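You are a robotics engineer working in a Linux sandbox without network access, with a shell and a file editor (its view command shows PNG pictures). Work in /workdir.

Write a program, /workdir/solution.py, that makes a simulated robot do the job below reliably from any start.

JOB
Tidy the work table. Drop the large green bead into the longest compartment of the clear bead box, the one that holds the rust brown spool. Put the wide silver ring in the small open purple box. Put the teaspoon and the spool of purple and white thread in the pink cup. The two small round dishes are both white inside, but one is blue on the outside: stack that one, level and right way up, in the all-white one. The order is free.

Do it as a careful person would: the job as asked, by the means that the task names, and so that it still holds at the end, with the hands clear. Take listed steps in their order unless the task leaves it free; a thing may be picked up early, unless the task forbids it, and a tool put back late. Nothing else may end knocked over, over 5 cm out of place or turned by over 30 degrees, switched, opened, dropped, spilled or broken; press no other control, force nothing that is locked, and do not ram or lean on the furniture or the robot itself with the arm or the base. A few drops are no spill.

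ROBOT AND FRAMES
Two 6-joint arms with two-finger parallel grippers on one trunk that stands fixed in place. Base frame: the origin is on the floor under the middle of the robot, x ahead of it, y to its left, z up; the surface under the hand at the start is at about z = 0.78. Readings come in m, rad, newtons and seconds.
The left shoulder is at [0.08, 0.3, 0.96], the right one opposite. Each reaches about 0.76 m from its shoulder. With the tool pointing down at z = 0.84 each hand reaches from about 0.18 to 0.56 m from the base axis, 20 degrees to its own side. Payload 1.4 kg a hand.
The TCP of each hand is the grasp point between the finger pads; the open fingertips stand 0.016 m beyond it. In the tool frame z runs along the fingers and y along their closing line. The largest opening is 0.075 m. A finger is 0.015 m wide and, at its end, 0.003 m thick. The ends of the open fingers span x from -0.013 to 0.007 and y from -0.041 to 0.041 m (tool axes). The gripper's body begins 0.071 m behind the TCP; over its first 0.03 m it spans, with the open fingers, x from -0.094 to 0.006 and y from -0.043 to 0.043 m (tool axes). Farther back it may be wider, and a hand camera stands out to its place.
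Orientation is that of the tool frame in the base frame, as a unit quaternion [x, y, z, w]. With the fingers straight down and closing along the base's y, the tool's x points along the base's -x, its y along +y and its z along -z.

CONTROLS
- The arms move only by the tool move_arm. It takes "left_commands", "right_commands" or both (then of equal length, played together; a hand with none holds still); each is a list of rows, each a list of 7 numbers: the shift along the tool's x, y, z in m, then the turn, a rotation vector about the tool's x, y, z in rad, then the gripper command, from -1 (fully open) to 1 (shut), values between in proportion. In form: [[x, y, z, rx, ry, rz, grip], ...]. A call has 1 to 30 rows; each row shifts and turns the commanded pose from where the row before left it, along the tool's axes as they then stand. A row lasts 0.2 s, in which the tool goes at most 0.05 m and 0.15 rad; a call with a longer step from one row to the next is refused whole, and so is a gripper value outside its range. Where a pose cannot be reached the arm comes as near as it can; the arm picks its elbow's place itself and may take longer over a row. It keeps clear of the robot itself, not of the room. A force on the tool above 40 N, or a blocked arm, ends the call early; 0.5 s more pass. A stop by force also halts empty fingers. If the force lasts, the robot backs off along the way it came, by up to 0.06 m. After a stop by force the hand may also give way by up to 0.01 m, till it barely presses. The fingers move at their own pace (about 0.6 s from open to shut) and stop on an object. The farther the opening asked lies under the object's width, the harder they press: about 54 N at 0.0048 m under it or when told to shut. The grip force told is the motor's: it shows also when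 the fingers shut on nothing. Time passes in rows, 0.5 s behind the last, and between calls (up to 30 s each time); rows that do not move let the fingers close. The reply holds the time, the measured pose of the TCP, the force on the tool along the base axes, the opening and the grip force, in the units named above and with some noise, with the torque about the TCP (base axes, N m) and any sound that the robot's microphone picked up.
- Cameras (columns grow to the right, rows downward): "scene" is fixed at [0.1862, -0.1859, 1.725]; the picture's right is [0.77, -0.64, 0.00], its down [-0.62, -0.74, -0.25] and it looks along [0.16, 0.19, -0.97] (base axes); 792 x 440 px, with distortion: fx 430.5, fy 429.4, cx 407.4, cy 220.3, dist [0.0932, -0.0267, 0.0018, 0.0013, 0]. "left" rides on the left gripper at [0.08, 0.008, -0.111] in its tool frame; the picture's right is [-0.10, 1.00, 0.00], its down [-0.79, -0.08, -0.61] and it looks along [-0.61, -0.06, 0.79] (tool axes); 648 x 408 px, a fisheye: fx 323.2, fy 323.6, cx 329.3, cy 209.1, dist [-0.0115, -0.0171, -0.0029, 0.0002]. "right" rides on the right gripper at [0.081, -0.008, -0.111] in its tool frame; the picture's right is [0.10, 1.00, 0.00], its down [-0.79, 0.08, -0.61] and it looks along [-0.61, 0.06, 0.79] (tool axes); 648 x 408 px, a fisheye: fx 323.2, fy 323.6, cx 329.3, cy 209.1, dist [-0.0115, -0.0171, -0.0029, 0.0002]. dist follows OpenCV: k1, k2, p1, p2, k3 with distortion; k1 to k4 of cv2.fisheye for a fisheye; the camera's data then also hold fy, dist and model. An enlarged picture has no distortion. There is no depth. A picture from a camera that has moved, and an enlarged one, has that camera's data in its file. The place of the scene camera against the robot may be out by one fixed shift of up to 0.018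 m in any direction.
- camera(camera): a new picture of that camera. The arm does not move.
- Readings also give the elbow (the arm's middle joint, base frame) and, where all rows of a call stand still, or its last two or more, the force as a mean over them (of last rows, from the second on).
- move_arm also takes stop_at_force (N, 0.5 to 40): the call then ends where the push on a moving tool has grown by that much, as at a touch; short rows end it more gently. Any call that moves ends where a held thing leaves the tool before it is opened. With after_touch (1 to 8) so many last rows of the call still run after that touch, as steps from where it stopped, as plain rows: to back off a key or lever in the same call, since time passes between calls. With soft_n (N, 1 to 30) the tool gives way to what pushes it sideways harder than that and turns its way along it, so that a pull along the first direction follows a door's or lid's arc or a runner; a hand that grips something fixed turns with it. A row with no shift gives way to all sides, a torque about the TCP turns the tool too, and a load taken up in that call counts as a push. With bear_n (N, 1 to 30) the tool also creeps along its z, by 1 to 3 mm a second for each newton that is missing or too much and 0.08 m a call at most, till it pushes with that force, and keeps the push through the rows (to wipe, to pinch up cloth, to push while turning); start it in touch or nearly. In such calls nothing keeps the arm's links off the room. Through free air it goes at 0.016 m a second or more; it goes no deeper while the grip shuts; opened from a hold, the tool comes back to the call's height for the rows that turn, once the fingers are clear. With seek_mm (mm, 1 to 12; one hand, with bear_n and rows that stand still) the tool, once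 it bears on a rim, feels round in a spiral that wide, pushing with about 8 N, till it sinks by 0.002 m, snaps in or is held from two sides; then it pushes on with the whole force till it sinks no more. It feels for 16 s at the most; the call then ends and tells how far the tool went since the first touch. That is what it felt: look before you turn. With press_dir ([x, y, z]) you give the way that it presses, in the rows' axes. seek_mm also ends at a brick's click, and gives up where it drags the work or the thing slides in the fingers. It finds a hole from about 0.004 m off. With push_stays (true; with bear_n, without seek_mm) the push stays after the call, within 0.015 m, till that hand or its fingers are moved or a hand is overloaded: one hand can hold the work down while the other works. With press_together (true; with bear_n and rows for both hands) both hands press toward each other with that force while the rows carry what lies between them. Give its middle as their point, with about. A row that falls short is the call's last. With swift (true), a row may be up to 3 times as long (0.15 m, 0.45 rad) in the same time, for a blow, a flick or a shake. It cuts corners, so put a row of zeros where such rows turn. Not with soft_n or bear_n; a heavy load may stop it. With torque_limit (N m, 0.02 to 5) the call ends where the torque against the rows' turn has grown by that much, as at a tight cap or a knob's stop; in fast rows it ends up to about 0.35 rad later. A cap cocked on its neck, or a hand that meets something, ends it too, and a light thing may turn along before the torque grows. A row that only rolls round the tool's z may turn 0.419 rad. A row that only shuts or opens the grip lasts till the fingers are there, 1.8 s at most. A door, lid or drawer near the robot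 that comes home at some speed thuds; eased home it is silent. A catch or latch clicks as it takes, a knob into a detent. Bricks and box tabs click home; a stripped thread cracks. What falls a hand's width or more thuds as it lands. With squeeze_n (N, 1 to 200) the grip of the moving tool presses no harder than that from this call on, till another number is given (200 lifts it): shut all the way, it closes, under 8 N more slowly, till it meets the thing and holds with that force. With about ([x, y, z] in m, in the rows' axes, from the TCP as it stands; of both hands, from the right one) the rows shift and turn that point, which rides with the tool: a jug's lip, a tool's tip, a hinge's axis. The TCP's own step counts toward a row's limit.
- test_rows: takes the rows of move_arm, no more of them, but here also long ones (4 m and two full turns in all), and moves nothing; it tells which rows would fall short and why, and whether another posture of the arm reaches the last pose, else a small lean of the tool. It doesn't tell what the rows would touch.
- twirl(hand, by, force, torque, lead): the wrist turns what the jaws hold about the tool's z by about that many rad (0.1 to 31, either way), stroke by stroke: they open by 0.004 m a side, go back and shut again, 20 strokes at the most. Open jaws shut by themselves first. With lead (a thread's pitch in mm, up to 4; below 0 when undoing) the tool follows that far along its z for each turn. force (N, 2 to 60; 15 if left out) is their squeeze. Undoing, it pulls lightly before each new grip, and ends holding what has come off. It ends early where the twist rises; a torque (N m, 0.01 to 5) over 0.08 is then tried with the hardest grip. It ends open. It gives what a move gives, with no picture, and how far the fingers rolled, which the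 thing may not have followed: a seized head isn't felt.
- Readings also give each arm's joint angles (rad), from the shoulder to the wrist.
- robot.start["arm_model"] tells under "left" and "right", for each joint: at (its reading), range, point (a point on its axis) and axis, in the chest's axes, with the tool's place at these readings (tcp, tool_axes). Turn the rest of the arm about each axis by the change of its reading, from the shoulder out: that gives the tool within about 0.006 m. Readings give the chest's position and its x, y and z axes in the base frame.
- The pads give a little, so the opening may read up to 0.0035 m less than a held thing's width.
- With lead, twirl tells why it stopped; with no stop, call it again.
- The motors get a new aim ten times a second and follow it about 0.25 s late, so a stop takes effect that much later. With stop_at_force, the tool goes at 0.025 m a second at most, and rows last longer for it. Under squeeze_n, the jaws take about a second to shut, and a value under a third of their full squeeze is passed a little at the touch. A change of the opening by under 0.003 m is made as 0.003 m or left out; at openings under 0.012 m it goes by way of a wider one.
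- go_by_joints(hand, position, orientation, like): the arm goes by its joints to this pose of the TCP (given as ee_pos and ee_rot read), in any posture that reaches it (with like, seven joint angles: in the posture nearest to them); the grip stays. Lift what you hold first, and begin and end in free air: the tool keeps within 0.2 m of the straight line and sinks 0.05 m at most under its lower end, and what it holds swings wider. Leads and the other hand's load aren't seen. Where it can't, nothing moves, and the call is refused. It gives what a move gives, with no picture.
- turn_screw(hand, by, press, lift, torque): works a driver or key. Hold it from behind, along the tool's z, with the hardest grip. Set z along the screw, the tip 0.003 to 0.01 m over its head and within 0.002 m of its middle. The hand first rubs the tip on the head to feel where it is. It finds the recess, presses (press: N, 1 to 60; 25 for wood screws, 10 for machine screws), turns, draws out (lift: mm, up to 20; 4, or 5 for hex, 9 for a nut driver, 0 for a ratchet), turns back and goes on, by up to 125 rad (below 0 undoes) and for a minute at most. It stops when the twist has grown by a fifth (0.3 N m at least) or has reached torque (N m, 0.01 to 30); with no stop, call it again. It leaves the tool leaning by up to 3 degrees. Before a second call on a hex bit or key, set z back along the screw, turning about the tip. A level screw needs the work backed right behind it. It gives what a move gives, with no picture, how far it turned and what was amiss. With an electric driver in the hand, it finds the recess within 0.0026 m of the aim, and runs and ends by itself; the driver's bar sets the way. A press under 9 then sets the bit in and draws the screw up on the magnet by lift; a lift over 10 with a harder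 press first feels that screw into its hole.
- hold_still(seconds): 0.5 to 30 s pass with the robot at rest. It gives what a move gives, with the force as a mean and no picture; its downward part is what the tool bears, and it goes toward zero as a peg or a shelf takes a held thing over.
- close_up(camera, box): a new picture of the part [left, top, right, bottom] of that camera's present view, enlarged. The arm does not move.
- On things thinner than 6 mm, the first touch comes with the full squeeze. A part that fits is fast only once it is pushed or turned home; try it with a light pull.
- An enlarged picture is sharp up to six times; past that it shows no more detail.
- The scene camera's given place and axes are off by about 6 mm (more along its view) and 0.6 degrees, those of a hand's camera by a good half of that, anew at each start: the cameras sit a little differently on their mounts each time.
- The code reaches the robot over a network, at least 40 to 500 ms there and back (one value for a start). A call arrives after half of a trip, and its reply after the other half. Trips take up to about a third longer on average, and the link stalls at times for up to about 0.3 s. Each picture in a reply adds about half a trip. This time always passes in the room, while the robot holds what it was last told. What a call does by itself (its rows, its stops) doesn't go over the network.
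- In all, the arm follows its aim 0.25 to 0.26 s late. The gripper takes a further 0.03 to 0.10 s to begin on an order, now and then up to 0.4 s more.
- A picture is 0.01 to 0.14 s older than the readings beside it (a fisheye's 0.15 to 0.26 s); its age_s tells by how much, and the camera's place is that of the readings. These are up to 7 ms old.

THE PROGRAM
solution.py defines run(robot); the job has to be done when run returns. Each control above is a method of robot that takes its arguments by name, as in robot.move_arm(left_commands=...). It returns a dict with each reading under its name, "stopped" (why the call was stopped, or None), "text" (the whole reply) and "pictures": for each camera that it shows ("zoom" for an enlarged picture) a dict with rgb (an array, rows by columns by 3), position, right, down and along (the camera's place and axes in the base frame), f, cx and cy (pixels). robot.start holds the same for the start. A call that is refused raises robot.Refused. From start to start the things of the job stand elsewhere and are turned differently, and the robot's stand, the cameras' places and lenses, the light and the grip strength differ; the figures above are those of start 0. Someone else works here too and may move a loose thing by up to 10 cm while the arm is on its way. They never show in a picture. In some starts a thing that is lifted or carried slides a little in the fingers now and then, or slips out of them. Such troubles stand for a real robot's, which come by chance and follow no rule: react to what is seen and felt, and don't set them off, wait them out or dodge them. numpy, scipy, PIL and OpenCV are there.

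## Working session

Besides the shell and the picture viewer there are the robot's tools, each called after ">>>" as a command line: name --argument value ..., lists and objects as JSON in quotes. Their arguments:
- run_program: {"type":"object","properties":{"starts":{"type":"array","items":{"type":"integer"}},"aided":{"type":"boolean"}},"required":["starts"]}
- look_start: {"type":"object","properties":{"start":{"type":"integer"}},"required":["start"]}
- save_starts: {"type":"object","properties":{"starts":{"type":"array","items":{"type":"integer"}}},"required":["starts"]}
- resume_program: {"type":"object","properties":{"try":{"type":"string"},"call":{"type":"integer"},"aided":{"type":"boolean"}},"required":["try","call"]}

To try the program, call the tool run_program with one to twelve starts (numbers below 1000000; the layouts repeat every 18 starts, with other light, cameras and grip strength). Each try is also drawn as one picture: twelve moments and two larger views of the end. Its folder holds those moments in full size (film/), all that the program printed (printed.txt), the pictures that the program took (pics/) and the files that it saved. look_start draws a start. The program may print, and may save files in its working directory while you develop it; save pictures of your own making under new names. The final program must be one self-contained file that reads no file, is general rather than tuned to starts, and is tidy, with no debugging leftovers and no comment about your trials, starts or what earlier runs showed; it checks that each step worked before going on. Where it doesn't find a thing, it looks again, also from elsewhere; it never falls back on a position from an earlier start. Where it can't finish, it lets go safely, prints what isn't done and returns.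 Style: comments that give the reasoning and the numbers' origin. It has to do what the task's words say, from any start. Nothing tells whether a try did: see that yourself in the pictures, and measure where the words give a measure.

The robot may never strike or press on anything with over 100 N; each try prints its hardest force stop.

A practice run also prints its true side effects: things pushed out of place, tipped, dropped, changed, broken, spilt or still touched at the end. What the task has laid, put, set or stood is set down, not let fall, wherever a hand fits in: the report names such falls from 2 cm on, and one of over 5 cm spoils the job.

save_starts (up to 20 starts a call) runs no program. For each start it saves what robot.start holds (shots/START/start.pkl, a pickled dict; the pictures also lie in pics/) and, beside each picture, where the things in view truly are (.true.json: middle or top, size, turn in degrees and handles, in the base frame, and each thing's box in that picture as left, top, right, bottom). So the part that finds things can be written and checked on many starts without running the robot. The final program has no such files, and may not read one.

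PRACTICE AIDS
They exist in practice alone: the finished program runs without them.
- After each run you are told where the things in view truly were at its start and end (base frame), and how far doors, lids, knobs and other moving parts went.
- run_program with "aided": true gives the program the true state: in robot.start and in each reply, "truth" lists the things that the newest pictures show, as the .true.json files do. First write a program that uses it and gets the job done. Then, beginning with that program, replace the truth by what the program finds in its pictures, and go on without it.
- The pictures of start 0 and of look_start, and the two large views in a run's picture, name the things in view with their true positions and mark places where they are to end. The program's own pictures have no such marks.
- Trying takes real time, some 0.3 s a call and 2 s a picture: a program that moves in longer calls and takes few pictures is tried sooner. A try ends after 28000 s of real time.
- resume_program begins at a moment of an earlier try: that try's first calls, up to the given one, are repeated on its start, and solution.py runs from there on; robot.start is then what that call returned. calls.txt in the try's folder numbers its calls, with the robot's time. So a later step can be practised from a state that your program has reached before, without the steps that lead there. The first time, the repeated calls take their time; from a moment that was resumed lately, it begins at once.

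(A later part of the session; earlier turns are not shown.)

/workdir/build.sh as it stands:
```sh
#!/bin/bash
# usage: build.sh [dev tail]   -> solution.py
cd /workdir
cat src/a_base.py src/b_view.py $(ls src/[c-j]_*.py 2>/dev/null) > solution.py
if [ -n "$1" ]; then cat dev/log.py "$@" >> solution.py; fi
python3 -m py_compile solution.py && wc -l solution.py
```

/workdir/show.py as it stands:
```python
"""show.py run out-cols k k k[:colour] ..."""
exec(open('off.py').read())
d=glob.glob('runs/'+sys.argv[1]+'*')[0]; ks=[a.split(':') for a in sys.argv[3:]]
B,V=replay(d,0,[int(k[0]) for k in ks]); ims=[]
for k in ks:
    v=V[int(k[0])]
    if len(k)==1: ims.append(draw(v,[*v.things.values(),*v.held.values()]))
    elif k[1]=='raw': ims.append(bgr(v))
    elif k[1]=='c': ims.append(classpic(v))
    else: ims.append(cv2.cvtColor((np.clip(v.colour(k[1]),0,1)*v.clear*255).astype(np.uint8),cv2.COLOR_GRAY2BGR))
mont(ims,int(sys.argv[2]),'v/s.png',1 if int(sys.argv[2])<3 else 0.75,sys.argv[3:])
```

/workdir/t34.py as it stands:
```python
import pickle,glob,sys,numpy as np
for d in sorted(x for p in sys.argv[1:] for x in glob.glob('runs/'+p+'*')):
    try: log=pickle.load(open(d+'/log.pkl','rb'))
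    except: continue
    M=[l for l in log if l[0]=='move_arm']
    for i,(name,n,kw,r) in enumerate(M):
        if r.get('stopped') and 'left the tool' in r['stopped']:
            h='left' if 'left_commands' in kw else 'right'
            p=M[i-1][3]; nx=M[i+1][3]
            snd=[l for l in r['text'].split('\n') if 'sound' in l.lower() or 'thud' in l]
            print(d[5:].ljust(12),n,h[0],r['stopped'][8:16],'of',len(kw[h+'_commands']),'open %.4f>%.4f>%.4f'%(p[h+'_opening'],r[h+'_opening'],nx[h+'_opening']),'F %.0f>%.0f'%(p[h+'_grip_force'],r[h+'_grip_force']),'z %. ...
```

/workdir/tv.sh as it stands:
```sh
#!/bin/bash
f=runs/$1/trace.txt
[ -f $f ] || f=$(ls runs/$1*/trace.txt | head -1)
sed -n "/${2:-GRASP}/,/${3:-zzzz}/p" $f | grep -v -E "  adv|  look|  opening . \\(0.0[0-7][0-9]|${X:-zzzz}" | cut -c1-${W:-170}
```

```bash
cd /workdir && W=130 X="PLACE|prospect|opening . .0.02,|HOLD|RELE" ./tv.sh 025_start7 GRASP DROP; grep "survey blue" runs/025_start7/trace.txt; python3 show.py 025_start7 2 23 24
```

```text
 48 p22  86.1 GRASP blue dish 11 right [ 0.702 -0.103  0.824] h22 t48 camz+74 cpu0
 52 p23 121.8 follow_up True blue dish [ 0.755 -0.085  0.828] c0.89 s1.00 err(-3.4 -0.1 13.8)
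 56 p24 127.4 follow_up True blue dish [ 0.703 -0.071  0.828] c0.89 s0.98 err(-1.4 1.1 13.6)
 56 p24 127.4 SETBACK in take the blue dish is not where it was
 59 p24 135.2 find_again blue dish
 65 p26 144.4 found True blue dish [ 0.702 -0.072  0.826] c0.76 s1.00 err(-2.0 0.2 12.0)
 67 p26 151.5 GRASP blue dish 11 right [ 0.659 -0.109  0.822] h45 t49 camz+74 cpu0
 71 p27 156.7 follow_up True blue dish [ 0.701 -0.073  0.827] c0.77 s1.00 err(-3.3 -0.7 13.3)
 73 p28 159.9 follow_up True blue dish [ 0.7   -0.074  0.828] c0.74 s0.93 err(-4.0 -1.9 14.1)
 78 p28 169.1   opening r (0.0, 45) 0.0099 39.8 [ 0.6578 -0.1104  0.8281]
 81 p28 174.5 DROP at 0.028
 48 p22  86.1 survey blue dish [ 0.757 -0.084  0.826] c0.90 s1.00 err(-1.1 0.7 12.3)
```

View /workdir/v/s.png

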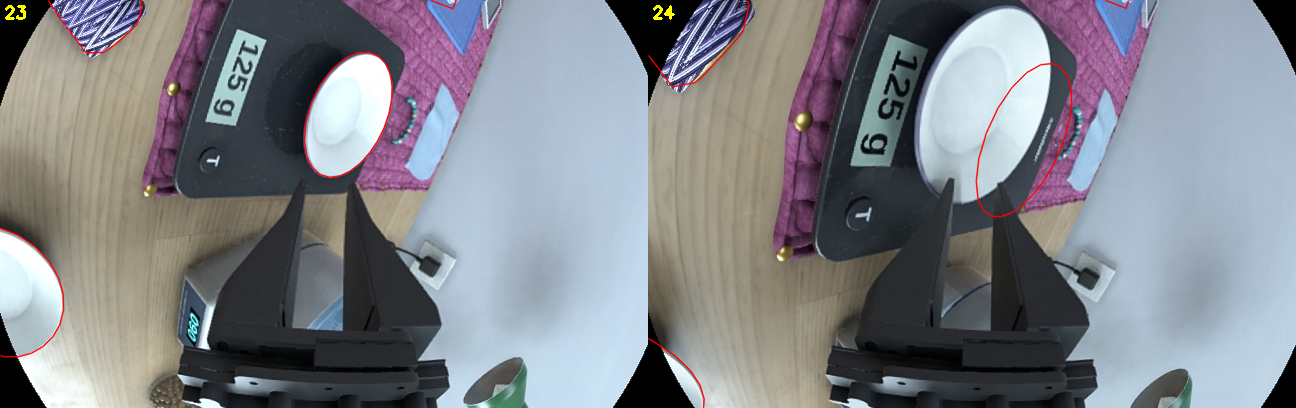

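```bash
cd /workdir && sed -n 175,339p src/b_view.py; python3 -m pyflakes --version; python3 -m pylint --version 2>/dev/null | head -1
```

```text
        end = rows < rows.min() + 10
        tips.append(corner + (np.array([columns[end].mean(), rows.min() - 0.5]) - 1.5) / 4)
    return np.array(tips)


# The corners of the open fingertips that stand highest in the picture.
TIP_MARKS = np.array([[FINGER_FRONT, y, TIP] for y in (-0.0392, 0.0392)])


def grain_map(view, points, lowest):
    """The table's fine pattern as seen from above, evened in contrast, and where it is
    in sight from an elevation of lowest or more."""
    grey = view.sample(np.log(view.rgb.mean(2, dtype=np.float32) + 10), points)
    fine = cv2.GaussianBlur(grey, (0, 0), 0.8) - cv2.GaussianBlur(grey, (0, 0), 5)
    fine /= np.sqrt(cv2.GaussianBlur(fine ** 2, (0, 0), 8) + 1e-5)
    return fine, view.sees(points) & (unit(view.position - points)[..., 2] > np.sin(lowest))


def fills(mask, half):
    """Where a patch of this half size lies wholly within a mask."""
    return cv2.erode(mask.astype(np.uint8), np.ones((2 * half, 2 * half), np.uint8)) > 0


def patch_spots(usable, spacing, edge):
    spots = np.zeros_like(usable)
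    spots[edge:-edge:spacing, edge:-edge:spacing] = True
    return np.argwhere(spots & usable)


def patch_shift(first, second, i, j, half, room):
    """By how many cells the patch of one grain map at (i, j) lies off in another; None if it is not found."""
    edge = half + room
    fit = cv2.matchTemplate(second[i - edge:i + edge, j - edge:j + edge],
                            first[i - half:i + half, j - half:j + half], cv2.TM_CCOEFF_NORMED)
    _, best, _, (column, row) = cv2.minMaxLoc(fit)
    if best < 0.55 or not (0 < row < 2 * room and 0 < column < 2 * room):
        return None
    return np.array([row - room + peak_offset(fit[row - 1:row + 2, column]),
                     column - room + peak_offset(fit[row, column - 1:column + 2]), 0])


def peak_offset(three):
    return 0.5 * (three[0] - three[2]) / min(three[0] - 2 * three[1] + three[2], -1e-6)


def softened(gaps):
    """Gaps, in units of their noise, so weighed that wrong matches count little.
    Neighbouring patches overlap, so each counts half."""
    size = (gaps ** 2).sum(1, keepdims=True) + 1e-9
    return (0.5 * gaps * np.sqrt(np.log1p(size) / size)).ravel()


def match_grain(views, step, search):
    """Find the same patches of table in pairs of views. Returns for each match the
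    two views' numbers, the two rays, and whether the patch is of the knitted mat."""
    points = plane_points(REACH_LOW, REACH_HIGH, step, TABLE)
    half, room = int(0.021 / step), int(search / step)
    maps = [grain_map(view, points, rad(32)) for view in views]
    wood, mat = ([cv2.blur(view.sample(view.colour(colour), points), (2 * half, 2 * half)) > 0.8 for view in views]
                 for colour in ("wood", "mat"))
    whole = [fills(seen, half) for _, seen in maps]
    matches = []
    for a, b in itertools.combinations(range(len(views)), 2):
        both = patch_spots(whole[a] & whole[b] & (wood[a] | mat[a]), half, half + room)
        for i, j in both[::len(both) // 40 + 1]:
            shift = patch_shift(maps[a][0], maps[b][0], i, j, half, room)
            if shift is not None:
                matches.append([a, b, *unit((points[i, j] - views[a].position) @ views[a].axes),
                                *unit((points[i, j] + step * shift - views[b].position) @ views[b].axes), mat[a][i, j]])
    return np.array(matches).reshape(-1, 9)


def calibrate(arms, views):
    """Fit the arms' errors so that all views agree on the table's pattern and the
    fingertips show where they are. Returns the number of matches that then agree."""
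    own = [[k for k, view in enumerate(views) if view.arm is arm] for arm in arms]
    tips = [fingertip_pixels([views[k] for k in ks]) for ks in own]
    angles = np.array([view.angles for view in views])
    seats = [np.array([view.seat[k] for view in views]) for k in (0, 1)]
    told = [arm.kin.pose(angles[ks])[0].mean(0) for arm, ks in zip(arms, own)]
    # Expected sizes of the unknowns, from the task's figures: per arm six zeros, the
    # mount's turn and shift and the arm's shift; the mat's thickness; per view the joints' play.
    spread = np.concatenate([np.tile([0.05] * 6 + [0.006] * 3 + [0.004] * 3 + [0.02] * 3, 2), [0.004],
                             np.tile([0.002, 0.002, 0.002, 0.005, 0.005, 0.005], len(views))])

    def adopt(x):
        x = np.append(x, np.zeros(len(spread) - len(x))) * spread
        for arm, errors in zip(arms, x[:30].reshape(2, 15)):
            arm.offsets, arm.mount, arm.kin.shift = errors[:6], errors[6:12], errors[12:]
        return x[30], x[31:].reshape(-1, 6)

    def misfit(x, matches, noise):
        mat, play = adopt(x)
        position, axes, others = np.zeros((len(views), 3)), np.zeros((len(views), 3, 3)), [x]
        for arm, ks, seen, middle in zip(arms, own, tips, told):
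            position[ks], axes[ks], tcp, tool = camera_pose(arm, angles[ks] + play[ks], seats[0][ks], seats[1][ks])
            marks = (tcp[:, None] + TIP_MARKS @ np.swapaxes(tool, 1, 2) - position[ks, None]) @ axes[ks]
            others.append((views[ks[0]].pixels_of_rays(marks.mean(0)) - seen).ravel() / 0.3)
            others.append((tcp.mean(0) - middle) / 0.008)   # on the whole the TCP is read about right
        a, b = matches[:, :2].astype(int).T
        height = TABLE + mat * matches[:, 8]
        gap = (meet_plane(position[a], apply(axes[a], matches[:, 2:5]), height)
               - meet_plane(position[b], apply(axes[b], matches[:, 5:8]), height))[:, :2] / noise
        return np.concatenate([softened(gap), *others])

    # From coarse to fine; the joints' play is let in only at the last stage.
    x = np.zeros(31)
    for step, search, noises in ((0.002, 0.05, (0.015, 0.004)), (0.002, 0.02, (0.002,)), (0.001, 0.005, (0.0007,))):
        matches = match_grain(views, step, search)
        if step < 0.002:
            x = np.append(x, np.zeros(6 * len(views)))
        for noise in noises:
            x = least_squares(misfit, x, args=(matches, noise), max_nfev=12, ftol=1e-4).x
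        for view, play in zip(views, adopt(x)[1]):
            view.play = play
            view.place()
    gaps = np.linalg.norm(misfit(x, matches, 0.0007)[:2 * len(matches)].reshape(-1, 2), axis=1)
    return int((gaps < 0.5).sum())


class Grain:
    """A map of the pattern of wood and mat, a millimetre a cell, made from calibrated views.
    It tells later views where they truly are: sag changes with the posture, by up to 5 mm."""

    def __init__(self, views, mat):
        self.points = plane_points(REACH_LOW, REACH_HIGH, 0.001, TABLE)
        self.on_mat = mat.beside(self.points) < 0
        self.points[self.on_mat, 2] = MAT
        total, weights = np.zeros((2, *self.points.shape[:2]), np.float32)
        for view in views:
            fine, usable = self.seen_in(view)
            weight = cv2.blur(fills(usable, 5).astype(np.float32), (9, 9)) * view.sharpness(self.points) ** 2
            total += fine * weight
            weights += weight
        self.pattern, self.known = total / (weights + 1e-3), weights > 0.01

    def seen_in(self, view):
        fine, seen = grain_map(view, self.points, rad(22))
        wood, mat = (view.sample(view.colour(colour), self.points) for colour in ("wood", "mat"))
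        return fine, seen & (np.where(self.on_mat, mat, wood) > 0.5)

    def locate(self, view):
        """Fit the joints' play in this view. False if too little of the pattern shows in it."""
        def gaps(x):
            position, axes, _, _ = camera_pose(view.arm, view.angles + spread * x, *view.seat)
            return (meet_plane(position, rays @ axes.T, targets[:, 2]) - targets)[:, :2]

        half, spread, x = 14, 0.008, np.zeros(6)
        for room, noises in ((16, (0.004, 0.0015)), (4, (0.0007,))):
            fine, usable = self.seen_in(view)
            spots = patch_spots(fills(usable & self.known, half - 4), 10, half + room)
            found = [(self.points[i, j], shift) for i, j in spots[::len(spots) // 400 + 1]
                     if (shift := patch_shift(fine, self.pattern, i, j, half, room)) is not None]
            if len(found) < 15:
                return False
            seen, shifts = np.swapaxes(found, 0, 1)
            rays, targets = unit((seen - view.position) @ view.axes), seen + 0.001 * shifts
            for noise in noises:
                x = least_squares(lambda x: np.append(softened(gaps(x) / noise), x), x, max_nfev=15).x
            # Most matches must agree, on a play that joints can have.
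            if np.median(np.linalg.norm(gaps(x), axis=1)) > 0.002 or np.abs(x).max() > 4:
                return False
            view.play = spread * x
            view.place()
        return True
python3.13: No module named pyflakes
```

```bash
cd /workdir && ./build.sh dev/full.py && cp -r src src_bak_025
```

```text
2183 solution.py
```

>>> run_program --starts '[58,59,60,61,62,63]' --aided true

```text
start 58: the program ran to its end; ended at 537 s after 282 calls; force stops 0; side effects: none; picture: runs/026_start58/film.png
truly, at the start (base frame, m): large green ceramic bead middle [0.376, 0.097, 0.787], turned 56.0 degrees; long cell of the bead box top [0.66, 0.1, 0.786], turned -90.0 degrees; wide silver ring middle [0.336, 0.225, 0.783], turned -59.0 degrees; flat bracelet box middle [0.419, 0.222, 0.793], turned -177.0 degrees; bead spoon middle [0.286, 0.058, 0.787], turned 58.0 degrees; weighing cup middle [0.449, -0.061, 0.818], turned -78.0 degrees; spool of purple and white waxed thread middle [0.296, -0.082, 0.799], turned -116.0 degrees; dish for finished pieces middle [0.658, -0.185, 0.814], turned -90.0 degrees; trinket dish middle [0.336, -0.27, 0.792], turned 107.0 degrees; bead scale tare button middle [0.554, -0.24, 0.803], slid to -0.0 (shut 0.0, open 0.002); start key of the ultrasonic cleaner middle [0.583, -0.39, 0.831], slid to -0.0 (shut 0.0, open 0.002); silver flower link middle [0.609, 0.199, 0.789], turned -114.0 degrees; silver flower link middle [0.608, 0.185, 0.787], turned -48.0 degrees; silver flower link middle [0.622, 0.206, 0.788], turned -42.0 degrees; silver flower link middle [0.619, 0.195, 0.788], turned -70.0 degrees; ultrasonic cleaner middle [0.666, -0.39, 0.833], turned -90.0 degrees
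truly, at the end (base frame, m): large green ceramic bead middle [0.663, 0.054, 0.795], turned -105.0 degrees; long cell of the bead box top [0.66, 0.1, 0.786], turned -90.0 degrees; wide silver ring middle [0.42, 0.221, 0.786], turned 135.0 degrees; flat bracelet box middle [0.419, 0.222, 0.793], turned -177.0 degrees; bead spoon middle [0.462, -0.09, 0.852], turned 117.0 degrees; weighing cup middle [0.449, -0.061, 0.818], turned -78.0 degrees; spool of purple and white waxed thread middle [0.446, -0.058, 0.829], turned 108.0 degrees; dish for finished pieces middle [0.334, -0.273, 0.803], turned 2.0 degrees; trinket dish middle [0.336, -0.27, 0.792], turned 107.0 degrees; brass bangle middle [0.38, 0.7, 0.784], turned -90.0 degrees; lid middle [0.565, -0.54, 0.874], turned -90.0 degrees; lid middle [0.565, -0.635, 0.874], turned -90.0 degrees; jar of wooden beads middle [0.565, -0.54, 0.829], turned -90.0 degrees; jar of turquoise glass beads middle [0.565, -0.635, 0.829], turned -90.0 degrees; start key of the ultrasonic cleaner middle [0.583, -0.39, 0.831], slid to -0.0 (shut 0.0, open 0.002)
truly, parts that move: bead scale tare button slides from 0 (shut) to 2 (open) mm: -0 at the start, -0 to -0 on the way, -0 at the end; start key of the ultrasonic cleaner slides from 0 (shut) to 2 (open) mm: -0 at the start, -0 to -0 on the way, -0 at the end; lid of the ultrasonic cleaner turns from 0 (shut) to 102 (open) degrees: -0 at the start, -0 to -0 on the way, -0 at the end; start key of the UV lamp slides from 0 (shut) to 2 (open) mm: -0 at the start, -0 to -0 on the way, -0 at the end; tray of the UV lamp slides from 0 (shut) to 92 (open) mm: 0 at the start, 0 to 0 on the way, 0 at the end
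Setback with the spool: the left arm was stopped: stopped in row 7 (left hand): the held thing left the tool; the commanded pose is now the measured one.
The bead is in the bead box.
The ring is in the purple box.
The blue dish is in the white dish.
The spool is in the cup.
The spoon is in the cup.
calls 282 cpu 85

start 59: the program ran to its end; ended at 653 s after 325 calls; force stops 0; side effects: none; picture: runs/026_start59/film.png
truly, at the start (base frame, m): large green ceramic bead middle [0.539, 0.157, 0.787], turned 3.0 degrees; long cell of the bead box top [0.71, 0.15, 0.786], turned -90.0 degrees; wide silver ring middle [0.537, 0.288, 0.783], turned 168.0 degrees; flat bracelet box middle [0.38, 0.332, 0.793], turned 102.0 degrees; bead spoon middle [0.393, 0.09, 0.787], turned -43.0 degrees; weighing cup middle [0.496, -0.07, 0.818], turned 136.0 degrees; spool of purple and white waxed thread middle [0.351, -0.159, 0.799], turned 84.0 degrees; dish for finished pieces middle [0.708, -0.135, 0.814], turned -90.0 degrees; trinket dish middle [0.526, -0.332, 0.792], turned -110.0 degrees; start key of the ultrasonic cleaner middle [0.633, -0.34, 0.831], slid to -0.0 (shut 0.0, open 0.002); bead scale tare button middle [0.604, -0.19, 0.803], slid to -0.0 (shut 0.0, open 0.002); silver flower link middle [0.659, 0.249, 0.789], turned -114.0 degrees; silver flower link middle [0.658, 0.235, 0.787], turned -48.0 degrees; lid middle [0.615, -0.49, 0.874], turned -90.0 degrees; silver flower link middle [0.672, 0.256, 0.788], turned -42.0 degrees; jar of wooden beads middle [0.615, -0.49, 0.829], turned -90.0 degrees
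truly, at the end (base frame, m): large green ceramic bead middle [0.716, 0.063, 0.795], turned 11.0 degrees; long cell of the bead box top [0.71, 0.15, 0.786], turned -90.0 degrees; wide silver ring middle [0.381, 0.331, 0.786], turned 169.0 degrees; flat bracelet box middle [0.38, 0.332, 0.793], turned 102.0 degrees; bead spoon middle [0.479, -0.105, 0.85], turned 63.0 degrees; weighing cup middle [0.495, -0.072, 0.818], turned 136.0 degrees; spool of purple and white waxed thread middle [0.501, -0.067, 0.829], turned 78.0 degrees; dish for finished pieces middle [0.53, -0.335, 0.803], turned -109.0 degrees; trinket dish middle [0.526, -0.332, 0.792], turned -111.0 degrees; brass bangle middle [0.43, 0.75, 0.784], turned -90.0 degrees; lid middle [0.615, -0.49, 0.874], turned -90.0 degrees; lid middle [0.615, -0.585, 0.874], turned -90.0 degrees; jar of wooden beads middle [0.615, -0.49, 0.829], turned -90.0 degrees; jar of turquoise glass beads middle [0.615, -0.585, 0.829], turned -90.0 degrees; start key of the UV lamp middle [0.665, 0.575, 0.869], slid to -0.0 (shut 0.0, open 0.002); start key of the ultrasonic cleaner middle [0.633, -0.34, 0.831], slid to -0.0 (shut 0.0, open 0.002)
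truly, parts that move: start key of the ultrasonic cleaner slides from 0 (shut) to 2 (open) mm: -0 at the start, -0 to -0 on the way, -0 at the end; bead scale tare button slides from 0 (shut) to 2 (open) mm: -0 at the start, -0 to -0 on the way, -0 at the end; lid of the ultrasonic cleaner turns from 0 (shut) to 102 (open) degrees: -0 at the start, -0 to -0 on the way, -0 at the end; start key of the UV lamp slides from 0 (shut) to 2 (open) mm: -0 at the start, -0 to -0 on the way, -0 at the end
Setback with the blue dish: the right arm was stopped: stopped in row 5 (right hand): the held thing left the tool; the commanded pose is now the measured one.
Setback with the spoon: the right arm was stopped: stopped in row 8 (right hand): the held thing left the tool; the commanded pose is now the measured one.
Setback with the spoon: the left arm was stopped: stopped in row 7 (left hand): the held thing left the tool; the commanded pose is now the measured one.
The bead is in the bead box.
The ring is in the purple box.
The blue dish is in the white dish.
The spool is in the cup.
The spoon is in the cup.
calls 325 cpu 85

start 60: the program ran to its end; ended at 471 s after 257 calls; force stops 0; side effects: none; picture: runs/026_start60/film.png
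truly, at the start (base frame, m): large green ceramic bead middle [0.5, 0.172, 0.787], turned 150.0 degrees; long cell of the bead box top [0.66, 0.1, 0.786], turned -90.0 degrees; wide silver ring middle [0.435, 0.302, 0.783], turned -149.0 degrees; flat bracelet box middle [0.379, 0.181, 0.793], turned 6.0 degrees; bead spoon middle [0.326, -0.028, 0.787], turned -121.0 degrees; weighing cup middle [0.462, -0.042, 0.818], turned -172.0 degrees; spool of purple and white waxed thread middle [0.344, -0.196, 0.799], turned -16.0 degrees; dish for finished pieces middle [0.658, -0.185, 0.814], turned -90.0 degrees; trinket dish middle [0.344, -0.365, 0.792], turned -89.0 degrees; bead scale tare button middle [0.554, -0.24, 0.803], slid to -0.0 (shut 0.0, open 0.002); start key of the ultrasonic cleaner middle [0.583, -0.39, 0.831], slid to -0.0 (shut 0.0, open 0.002); silver flower link middle [0.609, 0.199, 0.789], turned -114.0 degrees; silver flower link middle [0.608, 0.185, 0.787], turned -48.0 degrees; silver flower link middle [0.622, 0.206, 0.788], turned -42.0 degrees; ultrasonic cleaner middle [0.666, -0.39, 0.833], turned -90.0 degrees; bead scale middle [0.64, -0.185, 0.793], turned -90.0 degrees
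truly, at the end (base frame, m): large green ceramic bead middle [0.66, 0.04, 0.793], turned -84.0 degrees; long cell of the bead box top [0.66, 0.1, 0.786], turned -90.0 degrees; wide silver ring middle [0.379, 0.179, 0.786], turned 31.0 degrees; flat bracelet box middle [0.379, 0.181, 0.793], turned 6.0 degrees; bead spoon middle [0.458, -0.023, 0.853], turned 88.0 degrees; weighing cup middle [0.462, -0.04, 0.818], turned -173.0 degrees; spool of purple and white waxed thread middle [0.465, -0.045, 0.829], turned -93.0 degrees; dish for finished pieces middle [0.341, -0.365, 0.803], turned -42.0 degrees; trinket dish middle [0.344, -0.365, 0.792], turned -89.0 degrees; lid middle [0.565, -0.54, 0.874], turned -90.0 degrees; jar of wooden beads middle [0.565, -0.54, 0.829], turned -90.0 degrees; jar of turquoise glass beads middle [0.565, -0.635, 0.829], turned -90.0 degrees; start key of the UV lamp middle [0.615, 0.525, 0.869], slid to -0.0 (shut 0.0, open 0.002); start key of the ultrasonic cleaner middle [0.583, -0.39, 0.831], slid to -0.0 (shut 0.0, open 0.002); tray of the UV lamp middle [0.615, 0.565, 0.802], slid to 0.0 (shut 0.0, open 0.092); UV resin lamp middle [0.645, 0.565, 0.824], turned -90.0 degrees
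truly, parts that move: bead scale tare button slides from 0 (shut) to 2 (open) mm: -0 at the start, -0 to -0 on the way, -0 at the end; start key of the ultrasonic cleaner slides from 0 (shut) to 2 (open) mm: -0 at the start, -0 to -0 on the way, -0 at the end; lid of the ultrasonic cleaner turns from 0 (shut) to 102 (open) degrees: -0 at the start, -0 to -0 on the way, -0 at the end; start key of the UV lamp slides from 0 (shut) to 2 (open) mm: -0 at the start, -0 to -0 on the way, -0 at the end; tray of the UV lamp slides from 0 (shut) to 92 (open) mm: 0 at the start, 0 to 0 on the way, 0 at the end
The bead is in the bead box.
The ring is in the purple box.
The blue dish is in the white dish.
The spool is in the cup.
The spoon is in the cup.
calls 257 cpu 76

start 61: the program ran to its end; ended at 970 s after 561 calls; force stops 0; side effects: none; picture: runs/026_start61/film.png
truly, at the start (base frame, m): large green ceramic bead middle [0.592, 0.144, 0.787], turned 160.0 degrees; long cell of the bead box top [0.76, 0.2, 0.786], turned -90.0 degrees; wide silver ring middle [0.515, 0.29, 0.783], turned 28.0 degrees; flat bracelet box middle [0.5, 0.206, 0.793], turned 108.0 degrees; bead spoon middle [0.364, 0.226, 0.787], turned 94.0 degrees; weighing cup middle [0.423, 0.039, 0.818], turned 104.0 degrees; spool of purple and white waxed thread middle [0.537, -0.048, 0.799], turned -37.0 degrees; dish for finished pieces middle [0.758, -0.085, 0.814], turned -90.0 degrees; trinket dish middle [0.497, -0.232, 0.792], turned 66.0 degrees; start key of the ultrasonic cleaner middle [0.683, -0.29, 0.831], slid to -0.0 (shut 0.0, open 0.002); lid middle [0.665, -0.44, 0.874], turned -90.0 degrees; jar of wooden beads middle [0.665, -0.44, 0.829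], turned -90.0 degrees; bead scale tare button middle [0.654, -0.14, 0.803], slid to -0.0 (shut 0.0, open 0.002); silver flower link middle [0.708, 0.285, 0.787], turned -48.0 degrees; silver flower link middle [0.709, 0.299, 0.789], turned -114.0 degrees; silver flower link middle [0.719, 0.295, 0.788], turned -70.0 degrees
truly, at the end (base frame, m): large green ceramic bead middle [0.751, 0.101, 0.793], turned 144.0 degrees; long cell of the bead box top [0.76, 0.2, 0.786], turned -90.0 degrees; wide silver ring middle [0.503, 0.209, 0.786], turned 148.0 degrees; flat bracelet box middle [0.5, 0.206, 0.793], turned 108.0 degrees; bead spoon middle [0.409, 0.136, 0.787], turned 97.0 degrees; weighing cup middle [0.428, 0.034, 0.818], turned 102.0 degrees; spool of purple and white waxed thread middle [0.429, 0.034, 0.829], turned 167.0 degrees; dish for finished pieces middle [0.497, -0.233, 0.803], turned -95.0 degrees; trinket dish middle [0.497, -0.232, 0.792], turned 66.0 degrees; brass bangle middle [0.48, 0.8, 0.784], turned -90.0 degrees; lid middle [0.665, -0.535, 0.874], turned -90.0 degrees; lid middle [0.665, -0.44, 0.874], turned -90.0 degrees; jar of turquoise glass beads middle [0.665, -0.535, 0.829], turned -90.0 degrees; jar of wooden beads middle [0.665, -0.44, 0.829], turned -90.0 degrees
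truly, parts that move: start key of the ultrasonic cleaner slides from 0 (shut) to 2 (open) mm: -0 at the start, -0 to -0 on the way, -0 at the end; bead scale tare button slides from 0 (shut) to 2 (open) mm: -0 at the start, -0 to -0 on the way, -0 at the end; lid of the ultrasonic cleaner turns from 0 (shut) to 102 (open) degrees: -0 at the start, -0 to -0 on the way, -0 at the end
Setback with the bead: it is not seen to rest in the bead box.
Setback with the spool: the right arm was stopped: stopped in row 7 (right hand): the held thing left the tool; the commanded pose is now the measured one.
Setback with the spoon: the left arm was stopped: stopped in row 8 (left hand): the held thing left the tool; the commanded pose is now the measured one.
Setback with the spoon: the left arm was stopped: stopped in row 7 (left hand): the held thing left the tool; the commanded pose is now the measured one.
Setback with the spoon: the spoon is not where it was.
Setback with the spoon: the left arm was stopped: stopped in row 8 (left hand): the held thing left the tool; the commanded pose is now the measured one.
Setback with the spoon: the spoon is not where it was.
Setback with the spoon: the spoon is not where it was.
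Setback with the spoon: the spoon is not where it was.
Setback with the spoon: the spoon is not where it was.
Setback with the spoon: the spoon is not where it was.
Setback with the spoon: the spoon is not where it was.
Not done: the bead in the bead box; it is nowhere to be seen.
The ring is in the purple box.
The blue dish is in the white dish.
The spool is in the cup.
Not done: the spoon in the cup; the spoon is not where it was.
calls 561 cpu 125

start 62: the program ran to its end; ended at 638 s after 331 calls; force stops 0; side effects: none; picture: runs/026_start62/film.png
truly, at the start (base frame, m): large green ceramic bead middle [0.456, 0.15, 0.787], turned -104.0 degrees; long cell of the bead box top [0.71, 0.05, 0.786], turned -90.0 degrees; wide silver ring middle [0.449, 0.286, 0.783], turned 88.0 degrees; flat bracelet box middle [0.366, 0.165, 0.793], turned -30.0 degrees; bead spoon middle [0.454, -0.008, 0.787], turned -157.0 degrees; weighing cup middle [0.455, -0.184, 0.818], turned -174.0 degrees; spool of purple and white waxed thread middle [0.318, -0.095, 0.799], turned -86.0 degrees; dish for finished pieces middle [0.708, -0.235, 0.814], turned -90.0 degrees; trinket dish middle [0.452, -0.351, 0.792], turned 107.0 degrees; bead scale tare button middle [0.604, -0.29, 0.803], slid to -0.0 (shut 0.0, open 0.002); start key of the ultrasonic cleaner middle [0.633, -0.44, 0.831], slid to -0.0 (shut 0.0, open 0.002); bead scale middle [0.69, -0.235, 0.793], turned -90.0 degrees; silver flower link middle [0.659, 0.149, 0.789], turned -114.0 degrees; silver flower link middle [0.658, 0.135, 0.787], turned -48.0 degrees; silver flower link middle [0.672, 0.156, 0.788], turned -42.0 degrees; silver flower link middle [0.669, 0.145, 0.788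], turned -70.0 degrees
truly, at the end (base frame, m): large green ceramic bead middle [0.719, -0.048, 0.795], turned 151.0 degrees; long cell of the bead box top [0.71, 0.05, 0.786], turned -90.0 degrees; wide silver ring middle [0.367, 0.169, 0.786], turned 60.0 degrees; flat bracelet box middle [0.366, 0.165, 0.793], turned -30.0 degrees; bead spoon middle [0.492, -0.181, 0.85], turned -167.0 degrees; weighing cup middle [0.455, -0.184, 0.818], turned -174.0 degrees; spool of purple and white waxed thread middle [0.45, -0.182, 0.829], turned -179.0 degrees; dish for finished pieces middle [0.454, -0.352, 0.803], turned -113.0 degrees; trinket dish middle [0.45, -0.35, 0.792], turned 108.0 degrees; lid middle [0.615, -0.59, 0.874], turned -90.0 degrees; jar of wooden beads middle [0.615, -0.59, 0.829], turned -90.0 degrees; lid middle [0.615, -0.685, 0.874], turned -90.0 degrees; start key of the ultrasonic cleaner middle [0.633, -0.44, 0.831], slid to -0.0 (shut 0.0, open 0.002); jar of turquoise glass beads middle [0.615, -0.685, 0.829], turned -90.0 degrees
truly, parts that move: bead scale tare button slides from 0 (shut) to 2 (open) mm: -0 at the start, -0 to -0 on the way, -0 at the end; start key of the ultrasonic cleaner slides from 0 (shut) to 2 (open) mm: -0 at the start, -0 to -0 on the way, -0 at the end; start key of the UV lamp slides from 0 (shut) to 2 (open) mm: -0 at the start, -0 to -0 on the way, -0 at the end; lid of the ultrasonic cleaner turns from 0 (shut) to 102 (open) degrees: -0 at the start, -0 to -0 on the way, -0 at the end; tray of the UV lamp slides from 0 (shut) to 92 (open) mm: 0 at the start, 0 to 0 on the way, 0 at the end
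Setback with the spoon: the spoon is not where it was.
Setback with the spoon: the left arm was stopped: stopped in row 7 (left hand): the held thing left the tool; the commanded pose is now the measured one.
The bead is in the bead box.
The ring is in the purple box.
The blue dish is in the white dish.
The spool is in the cup.
The spoon is in the cup.
calls 331 cpu 80

start 63: the program ran to its end; ended at 406 s after 254 calls; force stops 0; side effects: none; picture: runs/026_start63/film.png
truly, at the start (base frame, m): large green ceramic bead middle [0.529, 0.307, 0.787], turned -86.0 degrees; long cell of the bead box top [0.71, 0.15, 0.786], turned -90.0 degrees; wide silver ring middle [0.485, 0.303, 0.783], turned 1.0 degrees; flat bracelet box middle [0.42, 0.218, 0.793], turned 0.0 degrees; bead spoon middle [0.361, 0.089, 0.787], turned 31.0 degrees; weighing cup middle [0.488, -0.044, 0.818], turned -72.0 degrees; spool of purple and white waxed thread middle [0.372, -0.094, 0.799], turned 100.0 degrees; dish for finished pieces middle [0.708, -0.135, 0.814], turned -90.0 degrees; trinket dish middle [0.425, -0.241, 0.792], turned -44.0 degrees; start key of the ultrasonic cleaner middle [0.633, -0.34, 0.831], slid to -0.0 (shut 0.0, open 0.002); bead scale tare button middle [0.604, -0.19, 0.803], slid to -0.0 (shut 0.0, open 0.002); brass bangle middle [0.43, 0.75, 0.784], turned -90.0 degrees; lid middle [0.615, -0.49, 0.874], turned -90.0 degrees; jar of wooden beads middle [0.615, -0.49, 0.829], turned -90.0 degrees; ultrasonic cleaner middle [0.716, -0.34, 0.833], turned -90.0 degrees; lid of the ultrasonic cleaner middle [0.729, -0.34, 0.89], turned to -0.0 degrees (shut 0.0, open 102.0)
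truly, at the end (base frame, m): large green ceramic bead middle [0.713, 0.094, 0.793], turned 32.0 degrees; long cell of the bead box top [0.71, 0.15, 0.786], turned -90.0 degrees; wide silver ring middle [0.42, 0.217, 0.786], turned -180.0 degrees; flat bracelet box middle [0.42, 0.218, 0.793], turned 0.0 degrees; bead spoon middle [0.513, -0.063, 0.852], turned 136.0 degrees; weighing cup middle [0.488, -0.044, 0.818], turned -72.0 degrees; spool of purple and white waxed thread middle [0.485, -0.043, 0.829], turned -168.0 degrees; dish for finished pieces middle [0.424, -0.24, 0.803], turned -64.0 degrees; trinket dish middle [0.426, -0.241, 0.792], turned -44.0 degrees; lid middle [0.615, -0.49, 0.874], turned -90.0 degrees; lid middle [0.615, -0.585, 0.874], turned -90.0 degrees; jar of wooden beads middle [0.615, -0.49, 0.829], turned -90.0 degrees; jar of turquoise glass beads middle [0.615, -0.585, 0.829], turned -90.0 degrees
truly, parts that move: start key of the ultrasonic cleaner slides from 0 (shut) to 2 (open) mm: -0 at the start, -0 to -0 on the way, -0 at the end; bead scale tare button slides from 0 (shut) to 2 (open) mm: -0 at the start, -0 to -0 on the way, -0 at the end; lid of the ultrasonic cleaner turns from 0 (shut) to 102 (open) degrees: -0 at the start, -0 to -0 on the way, -0 at the end; start key of the UV lamp slides from 0 (shut) to 2 (open) mm: -0 at the start, -0 to -0 on the way, -0 at the end
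The bead is in the bead box.
The ring is in the purple box.
The blue dish is in the white dish.
The spool is in the cup.
The spoon is in the cup.
calls 254 cpu 77
```

```bash
cd /workdir && python3 t33.py 026; python3 t34.py 026; W=125 X="PLACE|prospect|opening . .0.0[1-9]|HOLD" ./tv.sh 026_start61 "GRASP spoon" | head -60
```

```text
bead 6 ok openings 0.0168 0.0174 force 21.7 23.5 dz -1.0 2.9
ring 6 ok openings 0.0269 0.0281 force 20.3 22.4 dz -0.3 1.0
blue dish 7 ok openings 0.0095 0.0114 force 35.4 49.7 dz 1.9 4.8
    ['026_start59', 'h22 t48', 0.0099, 44.0, 4.2, 270.8, 'LOST after 5s travel t']
spool 8 ok openings 0.0376 0.0384 force 21.0 23.9 dz -2.6 0.5
    ['026_start58', 'h-116 t26', 0.0378, 21.7, -1.7, 323.4, 'LOST after 3s take the']
    ['026_start61', 'h-12 t22', 0.0379, 24.9, -2.3, 424.0, 'LOST after 3s take the']
spoon 12 ok openings 0.0061 0.007 force 21.6 52.7 dz 0.3 2.2
    ['026_start59', 'h-7 t17', 0.0063, 24.4, 0.1, 483.7, 'LOST after 3s take the']
    ['026_start59', 'h-58 t34', 0.0065, 33.5, 0.8, 530.6, 'LOST after 3s take the']
    ['026_start61', 'h94 t7', 0.0065, 24.5, 2.4, 550.4, 'LOST after 2s take the']
    ['026_start61', 'h5 t9', 0.0069, 27.8, 0.9, 593.6, 'LOST after 2s take the']
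    ['026_start61', 'h-80 t10', 0.0061, 44.6, 2.4, 669.0, 'LOST after 3s take the']
    ['026_start62', 'h-20 t14', 0.0, 0.1, 7.9, 431.1, 'LOST after 13s take the']
    ['026_start62', 'h-29 t14', 0.007, 47.5, 0.5, 497.0, 'LOST after 3s take the']
026_start58  162 l in row 7 of 9 open 0.0378>0.0084>0.0000 F 22>0 z 0.809>0.860 []
026_start59  129 r in row 5 of 21 open 0.0099>0.0000>0.0000 F 44>32 z 0.850>0.963 []
026_start59  234 r in row 8 of 9 open 0.0063>0.0000>0.0000 F 24>43 z 0.803>0.857 []
026_start59  259 l in row 7 of 8 open 0.0065>0.0004>0.0004 F 34>0 z 0.799>0.854 []
026_start61  238 r in row 7 of 9 open 0.0379>0.0103>0.0000 F 25>0 z 0.812>0.866 []
026_start61  314 l in row 8 of 8 open 0.0065>0.0000>0.0000 F 24>40 z 0.795>0.845 []
026_start61  342 l in row 7 of 8 open 0.0069>0.0000>0.0000 F 28>39 z 0.797>0.845 []
026_start61  388 l in row 8 of 8 open 0.0061>0.0000>0.0000 F 45>39 z 0.798>0.852 []
026_start62  252 l in row 7 of 9 open 0.0070>0.0000>0.0000 F 48>34 z 0.801>0.852 []
300 p75 528.7 GRASP spoon -0 left [0.363 0.21  0.796] h94 t7 camz+121 cpu2
304 p76 536.0 follow_up True spoon [0.362 0.227 0.787] c0.70 s1.00 err(-2.3 1.4 0.2) -0
307 p77 540.5 follow_up True spoon [0.362 0.228 0.787] c0.58 s1.00 err(-2.5 1.5 0.2) -0
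313 p77 550.4   opening l (0.0, 25) 0.0065 24.5 [0.3634 0.2094 0.7984]
314 p77 552.8 SETBACK in take the left arm was stopped: stopped in row 8 (left hand): the held thing left the tool; the comma
319 p77 561.4 find_again spoon
325 p79 567.7 found True spoon [0.363 0.218 0.787] c0.69 s1.00 err(-2.8 1.7 0.2) 0
327 p79 571.3 GRASP spoon -8 left [0.364 0.186 0.797] h5 t9 camz+109 cpu1
331 p80 578.3 follow_up True spoon [0.364 0.219 0.787] c0.69 s0.80 err(-2.2 3.0 0.2) -0
333 p81 581.5 follow_up True spoon [0.364 0.219 0.787] c0.51 s0.77 err(-2.4 2.9 0.2) 0
341 p81 593.6   opening l (0.0, 25) 0.0069 27.8 [0.3639 0.1864 0.7979]
342 p81 595.9 SETBACK in take the left arm was stopped: stopped in row 7 (left hand): the held thing left the tool; the comma
347 p81 604.7 find_again spoon
353 p83 611.6 found True spoon [0.366 0.213 0.787] c0.69 s1.00 err(-2.8 2.1 0.2) 1
355 p83 616.4 GRASP spoon -10 left [0.37  0.197 0.797] h-172 t9 camz+109 cpu1
359 p84 623.2 follow_up True spoon [0.367 0.213 0.787] c0.56 s1.00 err(-1.8 2.3 0.2) -1
363 p85 628.6 follow_up True spoon [0.405 0.154 0.787] c0.73 s0.88 err(-3.5 1.4 0.2) -1
363 p85 628.6 SETBACK in take the spoon is not where it was
366 p85 636.8 find_again spoon
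372 p87 644.0 found True spoon [0.406 0.155 0.787] c0.68 s1.00 err(-2.6 1.7 0.2) 0
374 p87 649.1 GRASP spoon -32 left [0.409 0.14  0.796] h-80 t10 camz+95 cpu0
378 p88 654.8 follow_up True spoon [0.407 0.155 0.787] c0.57 s0.86 err(-2.3 2.4 0.2) -1
380 p89 658.1 follow_up True spoon [0.407 0.154 0.787] c0.46 s0.97 err(-2.3 1.4 0.2) -1
387 p89 669.0   opening l (0.0, 25) 0.0061 44.6 [0.4095 0.1379 0.7984]
388 p89 671.6 SETBACK in take the left arm was stopped: stopped in row 8 (left hand): the held thing left the tool; the comma
393 p89 680.2 find_again spoon
399 p91 687.0 found True spoon [0.406 0.137 0.787] c0.60 s1.00 err(-2.7 1.0 0.2) 0
401 p91 691.6 GRASP spoon -18 right [0.408 0.108 0.798] h62 t17 camz+87 cpu0
405 p92 698.4 follow_up True spoon [0.406 0.135 0.787] c0.75 s0.67 err(-2.6 -1.1 0.2) -1
409 p93 703.9 follow_up True spoon [0.4   0.138 0.787] c0.72 s0.44 err(-8.8 1.9 0.2) -8
409 p93 703.9 SETBACK in take the spoon is not where it was
412 p93 713.1 find_again bead
455 p106 779.7 found False bead [0.757 0.136 0.837] c0.00 s0.00 err(6.5 34.7 43.5)
461 p108 790.8 follow_up True bead box [0.758 0.2   0.784] c0.66 s1.00 err(-1.9 0.4 -2.0) -0
464 p109 793.2 follow_up True bead box [0.758 0.2   0.784] c0.66 s1.00 err(-1.9 0.4 -2.0) -0
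464 p109 793.2 DONE bead False bead [0.757 0.136 0.837] c0.00 s0.00 err(6.5 34.7 43.5)
464 p109 793.2 find_again spoon
474 p111 812.0 found True spoon [0.406 0.137 0.787] c0.66 s1.00 err(-2.7 0.9 0.2) 0
476 p111 817.0 GRASP spoon -18 right [0.408 0.107 0.798] h62 t17 camz+87 cpu0
480 p112 823.7 follow_up True spoon [0.407 0.135 0.787] c0.76 s0.69 err(-2.2 -1.4 0.2) 0
482 p113 826.9 follow_up True spoon [0.399 0.135 0.787] c0.70 s0.45 err(-9.6 -0.9 0.2) -9
482 p113 826.9 SETBACK in take the spoon is not where it was
485 p113 836.1 find_again spoon
491 p115 843.3 found True spoon [0.406 0.137 0.787] c0.67 s1.00 err(-2.6 1.0 0.2) 1
493 p115 848.4 GRASP spoon -22 right [0.408 0.108 0.798] h62 t17 camz+87 cpu0
497 p116 855.0 follow_up True spoon [0.407 0.135 0.787] c0.74 s0.71 err(-2.5 -0.5 0.2) -1
502 p118 861.5 follow_up True spoon [0.401 0.147 0.787] c0.73 s0.46 err(-8.3 11.1 0.2) -8
502 p118 861.5 SETBACK in take the spoon is not where it was
505 p118 870.2 find_again spoon
511 p120 877.4 found True spoon [0.406 0.137 0.787] c0.64 s1.00 err(-2.6 1.0 0.2) 0
513 p120 882.4 GRASP spoon -26 right [0.408 0.108 0.798] h62 t17 camz+87 cpu0
517 p121 889.1 follow_up True spoon [0.406 0.136 0.787] c0.75 s0.70 err(-2.6 -0.2 0.2) -1
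522 p123 895.8 follow_up True spoon [0.401 0.147 0.787] c0.74 s0.45 err(-7.6 10.8 0.2) -8
522 p123 895.8 SETBACK in take the spoon is not where it was
525 p123 904.3 find_again spoon
531 p125 911.7 found True spoon [0.406 0.137 0.787] c0.64 s1.00 err(-2.5 1.1 0.2) 0
533 p125 916.8 GRASP spoon -30 right [0.408 0.108 0.798] h62 t17 camz+87 cpu0
537 p126 923.4 follow_up True spoon [0.406 0.135 0.787] c0.74 s0.69 err(-2.8 -0.6 0.2) -1
539 p127 926.7 follow_up True spoon [0.401 0.137 0.787] c0.73 s0.44 err(-8.4 0.9 0.2) -8
539 p127 926.7 SETBACK in take the spoon is not where it was
```

```bash
cd /workdir && head -12 slides.py; ls dev; for f in dev/*.py; do echo "$f $(head -3 $f | tr '\n' ' ' | cut -c1-120)"; done; ls runs | awk -F_ '{print $1}' | uniq -c | tr '\n' ' '; for d in runs/01[1-7]_* runs/020_*; do echo "== $d"; head -c 600 $d/printed.txt | cut -c1-140 | head -8; done 2>/dev/null | head -70
```

```text
exec(open('off.py').read())
np.set_printoptions(precision=0,suppress=True)
def slides(d,thr=3):
    log=pickle.load(open(d+'/log.pkl','rb')); S=pickle.load(open(d+'/bench.pkl','rb')); B=Bench(Fake(log[0][3])); rd=B.arms[0].readings
    for a,x in zip(B.arms,S['cal']): a.offsets,a.mount,a.kin.shift=x
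    cur={}
    for name,n,kw,r in log[1:]:
        if name not in('move_arm','camera'): continue
        if name=='move_arm': rd.update(r)
        T=truth_of(r)
        for a in B.arms:
            if rd[a.name+'_grip_force']>12 and rd[a.name+'_opening']>0.0005:
dropdish.py
full.py
log.py
m1.py
m2.py
settle.py
survey.py
dev/dropdish.py  # test: let the dish fall at an offset from the white dish JOBS[:] = [DishJob()] 
dev/full.py TRACE = open('trace.txt', 'w') NAMES={'large green ceramic bead':'bead','wide silver ring':'ring','flat bracelet box':'p
dev/log.py   # ---- development only 
dev/m1.py def mm(v): return '(' + ' '.join('%.1f' % (1000 * x) for x in v) + ')' def body(R):     B = Bench(R); rng = np.random.de
dev/m2.py def body(R):     B = Bench(R); rng = np.random.default_rng(2); data = []     for a in B.arms: 
dev/settle.py def run(robot):     B=Bench(robot); arm=B.arms[1]     arm.slide(arm.pose[0]+0.08*UP,speed=0.15) 
dev/survey.py SURVEY = [(0.40, 0.30, 0.97, 0, 0, 0), (0.42, 0.30, 0.96, 90, 0, 0), (0.29, 0.30, 0.99, 0, 0, 0), (0.45, 0.32, 1.02, 10,
      1 002       1 003       3 004       4 007       1 008       1 009       4 010       1 011       1 012       4 013       1 014       1 015       1 016       1 017       6 018       6 019       1 020       6 021       6 022       4 023       3 024       2 025       6 026 == runs/011_start7
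['stopped', 'text', 'every row is in reach', 'truth', 'pictures'] every row is in reach
right hand would fall short: row 2 (row 2: the arm would meet the robot's body; short by 0.081 m and 0.0 rad; no clear posture reaches the l
median [2.  1.4 1.2 1.  1.  1.2 1.  1.8 1.7 1.2] 
90% [3.4 2.6 2.  1.9 2.3 2.2 2.6 3.  3.2 2.4] 
max [ 4.9  6.1  3.5  3.8  6.   6.2  5.   5.6  6.3 12.6]
calls 403 cpu 2
== runs/012_start7
371.27813959121704
8.2 [0.4206, -0.1977, 1.0291] 214.6 [0.4202, -0.1982, 1.0306] t: 214.6
left_ee_pos: [0.2497, 0.5199, 0.9803]
left_ee_rot: [-0.342, 0.94, 0.0, 0.003]
left_ft_force: [0.0, 1.3, -1.3]
left_torque: [-0.01, 0.01, 0.0]
left_opening: 0.075
left_grip_force: 0.1
== runs/013_start12
Setback with the bead: the bead is not where it was.
Setback with the spool: the spool cannot be put down as it is held.
The bead is in the bead box.
The ring is in the purple box.
The blue dish is in the white dish.
The spool is in the cup.
The spoon is in the cup.
calls 313 cpu 139
== runs/013_start16
Setback with the blue dish: something is in the way to the blue dish.
Setback with the spoon: the right arm was stopped: stopped in row 8 (right hand): the held thing left the tool; the commanded pose is now th
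Setback with the spoon: it is not seen to rest in the cup.
Setback with the spoon: no hand can take the spoon where it lies.
The bead is in the bead box.
The ring is in the purple box.
The blue dish is in the white dish.
The spool is in the cup.
== runs/013_start2
Setback with the bead: it is not seen to rest in the bead box.
Setback with the spool: the spool cannot be put down as it is held.
Setback with the bead: no hand can take the bead where it lies.
Setback with the spool: the spool is nowhere to be seen.
Not done: the bead in the bead box; it is nowhere to be seen.
The ring is in the purple box.
The blue dish is in the white dish.
Not done: the spool in the cup; it is nowhere to be seen.
== runs/013_start7
Setback with the blue dish: something is in the way to the blue dish.
Setback with the spool: the spool cannot be put down as it is held.
Setback with the blue dish: the right arm was stopped: stopped in row 5 (right hand): the held thing left the tool; the commanded pose is no
Setback with the blue dish: something is in the way to the blue dish.
The bead is in the bead box.
The ring is in the purple box.
The blue dish is in the white dish.
The spool is in the cup.
== runs/014_start16
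The bead is in the bead box.
The ring is in the purple box.
The blue dish is in the white dish.
The spool is in the cup.
The spoon is in the cup.
== runs/015_start7
0 [ 0.7301 -0.2101  1.0089] [ 0.112  0.851 -0.513] 0.219
1 [ 0.7301 -0.2101  1.0094] [ 0.111  0.851 -0.513] 0.236
2 [ 0.7301 -0.2101  1.0092] [ 0.111  0.851 -0.513] 0.233
277.8 [0.279, 1.204, 0.0, 0.497, 0.52, 1.271, -1.801]
3 [ 0.7304 -0.2099  1.0127] [ 0.115  0.852 -0.51 ] 0.241
279.4 [0.279, 1.204, 0.0, 0.496, 0.52, 1.271, -1.801]
4 [ 0.7304 -0.2099  1.0127] [ 0.115  0.852 -0.51 ] 0.216
280.9 [0.279, 1.204, 0.0, 0.496, 0.52, 1.271, -1.801]
== runs/016_start7
0 [ 0.5752 -0.0841  1.0567] [ 0.37   0.206 -0.906] 0.213
1 [ 0.5751 -0.0841  1.0566] [ 0.37   0.206 -0.906] 0.23
```

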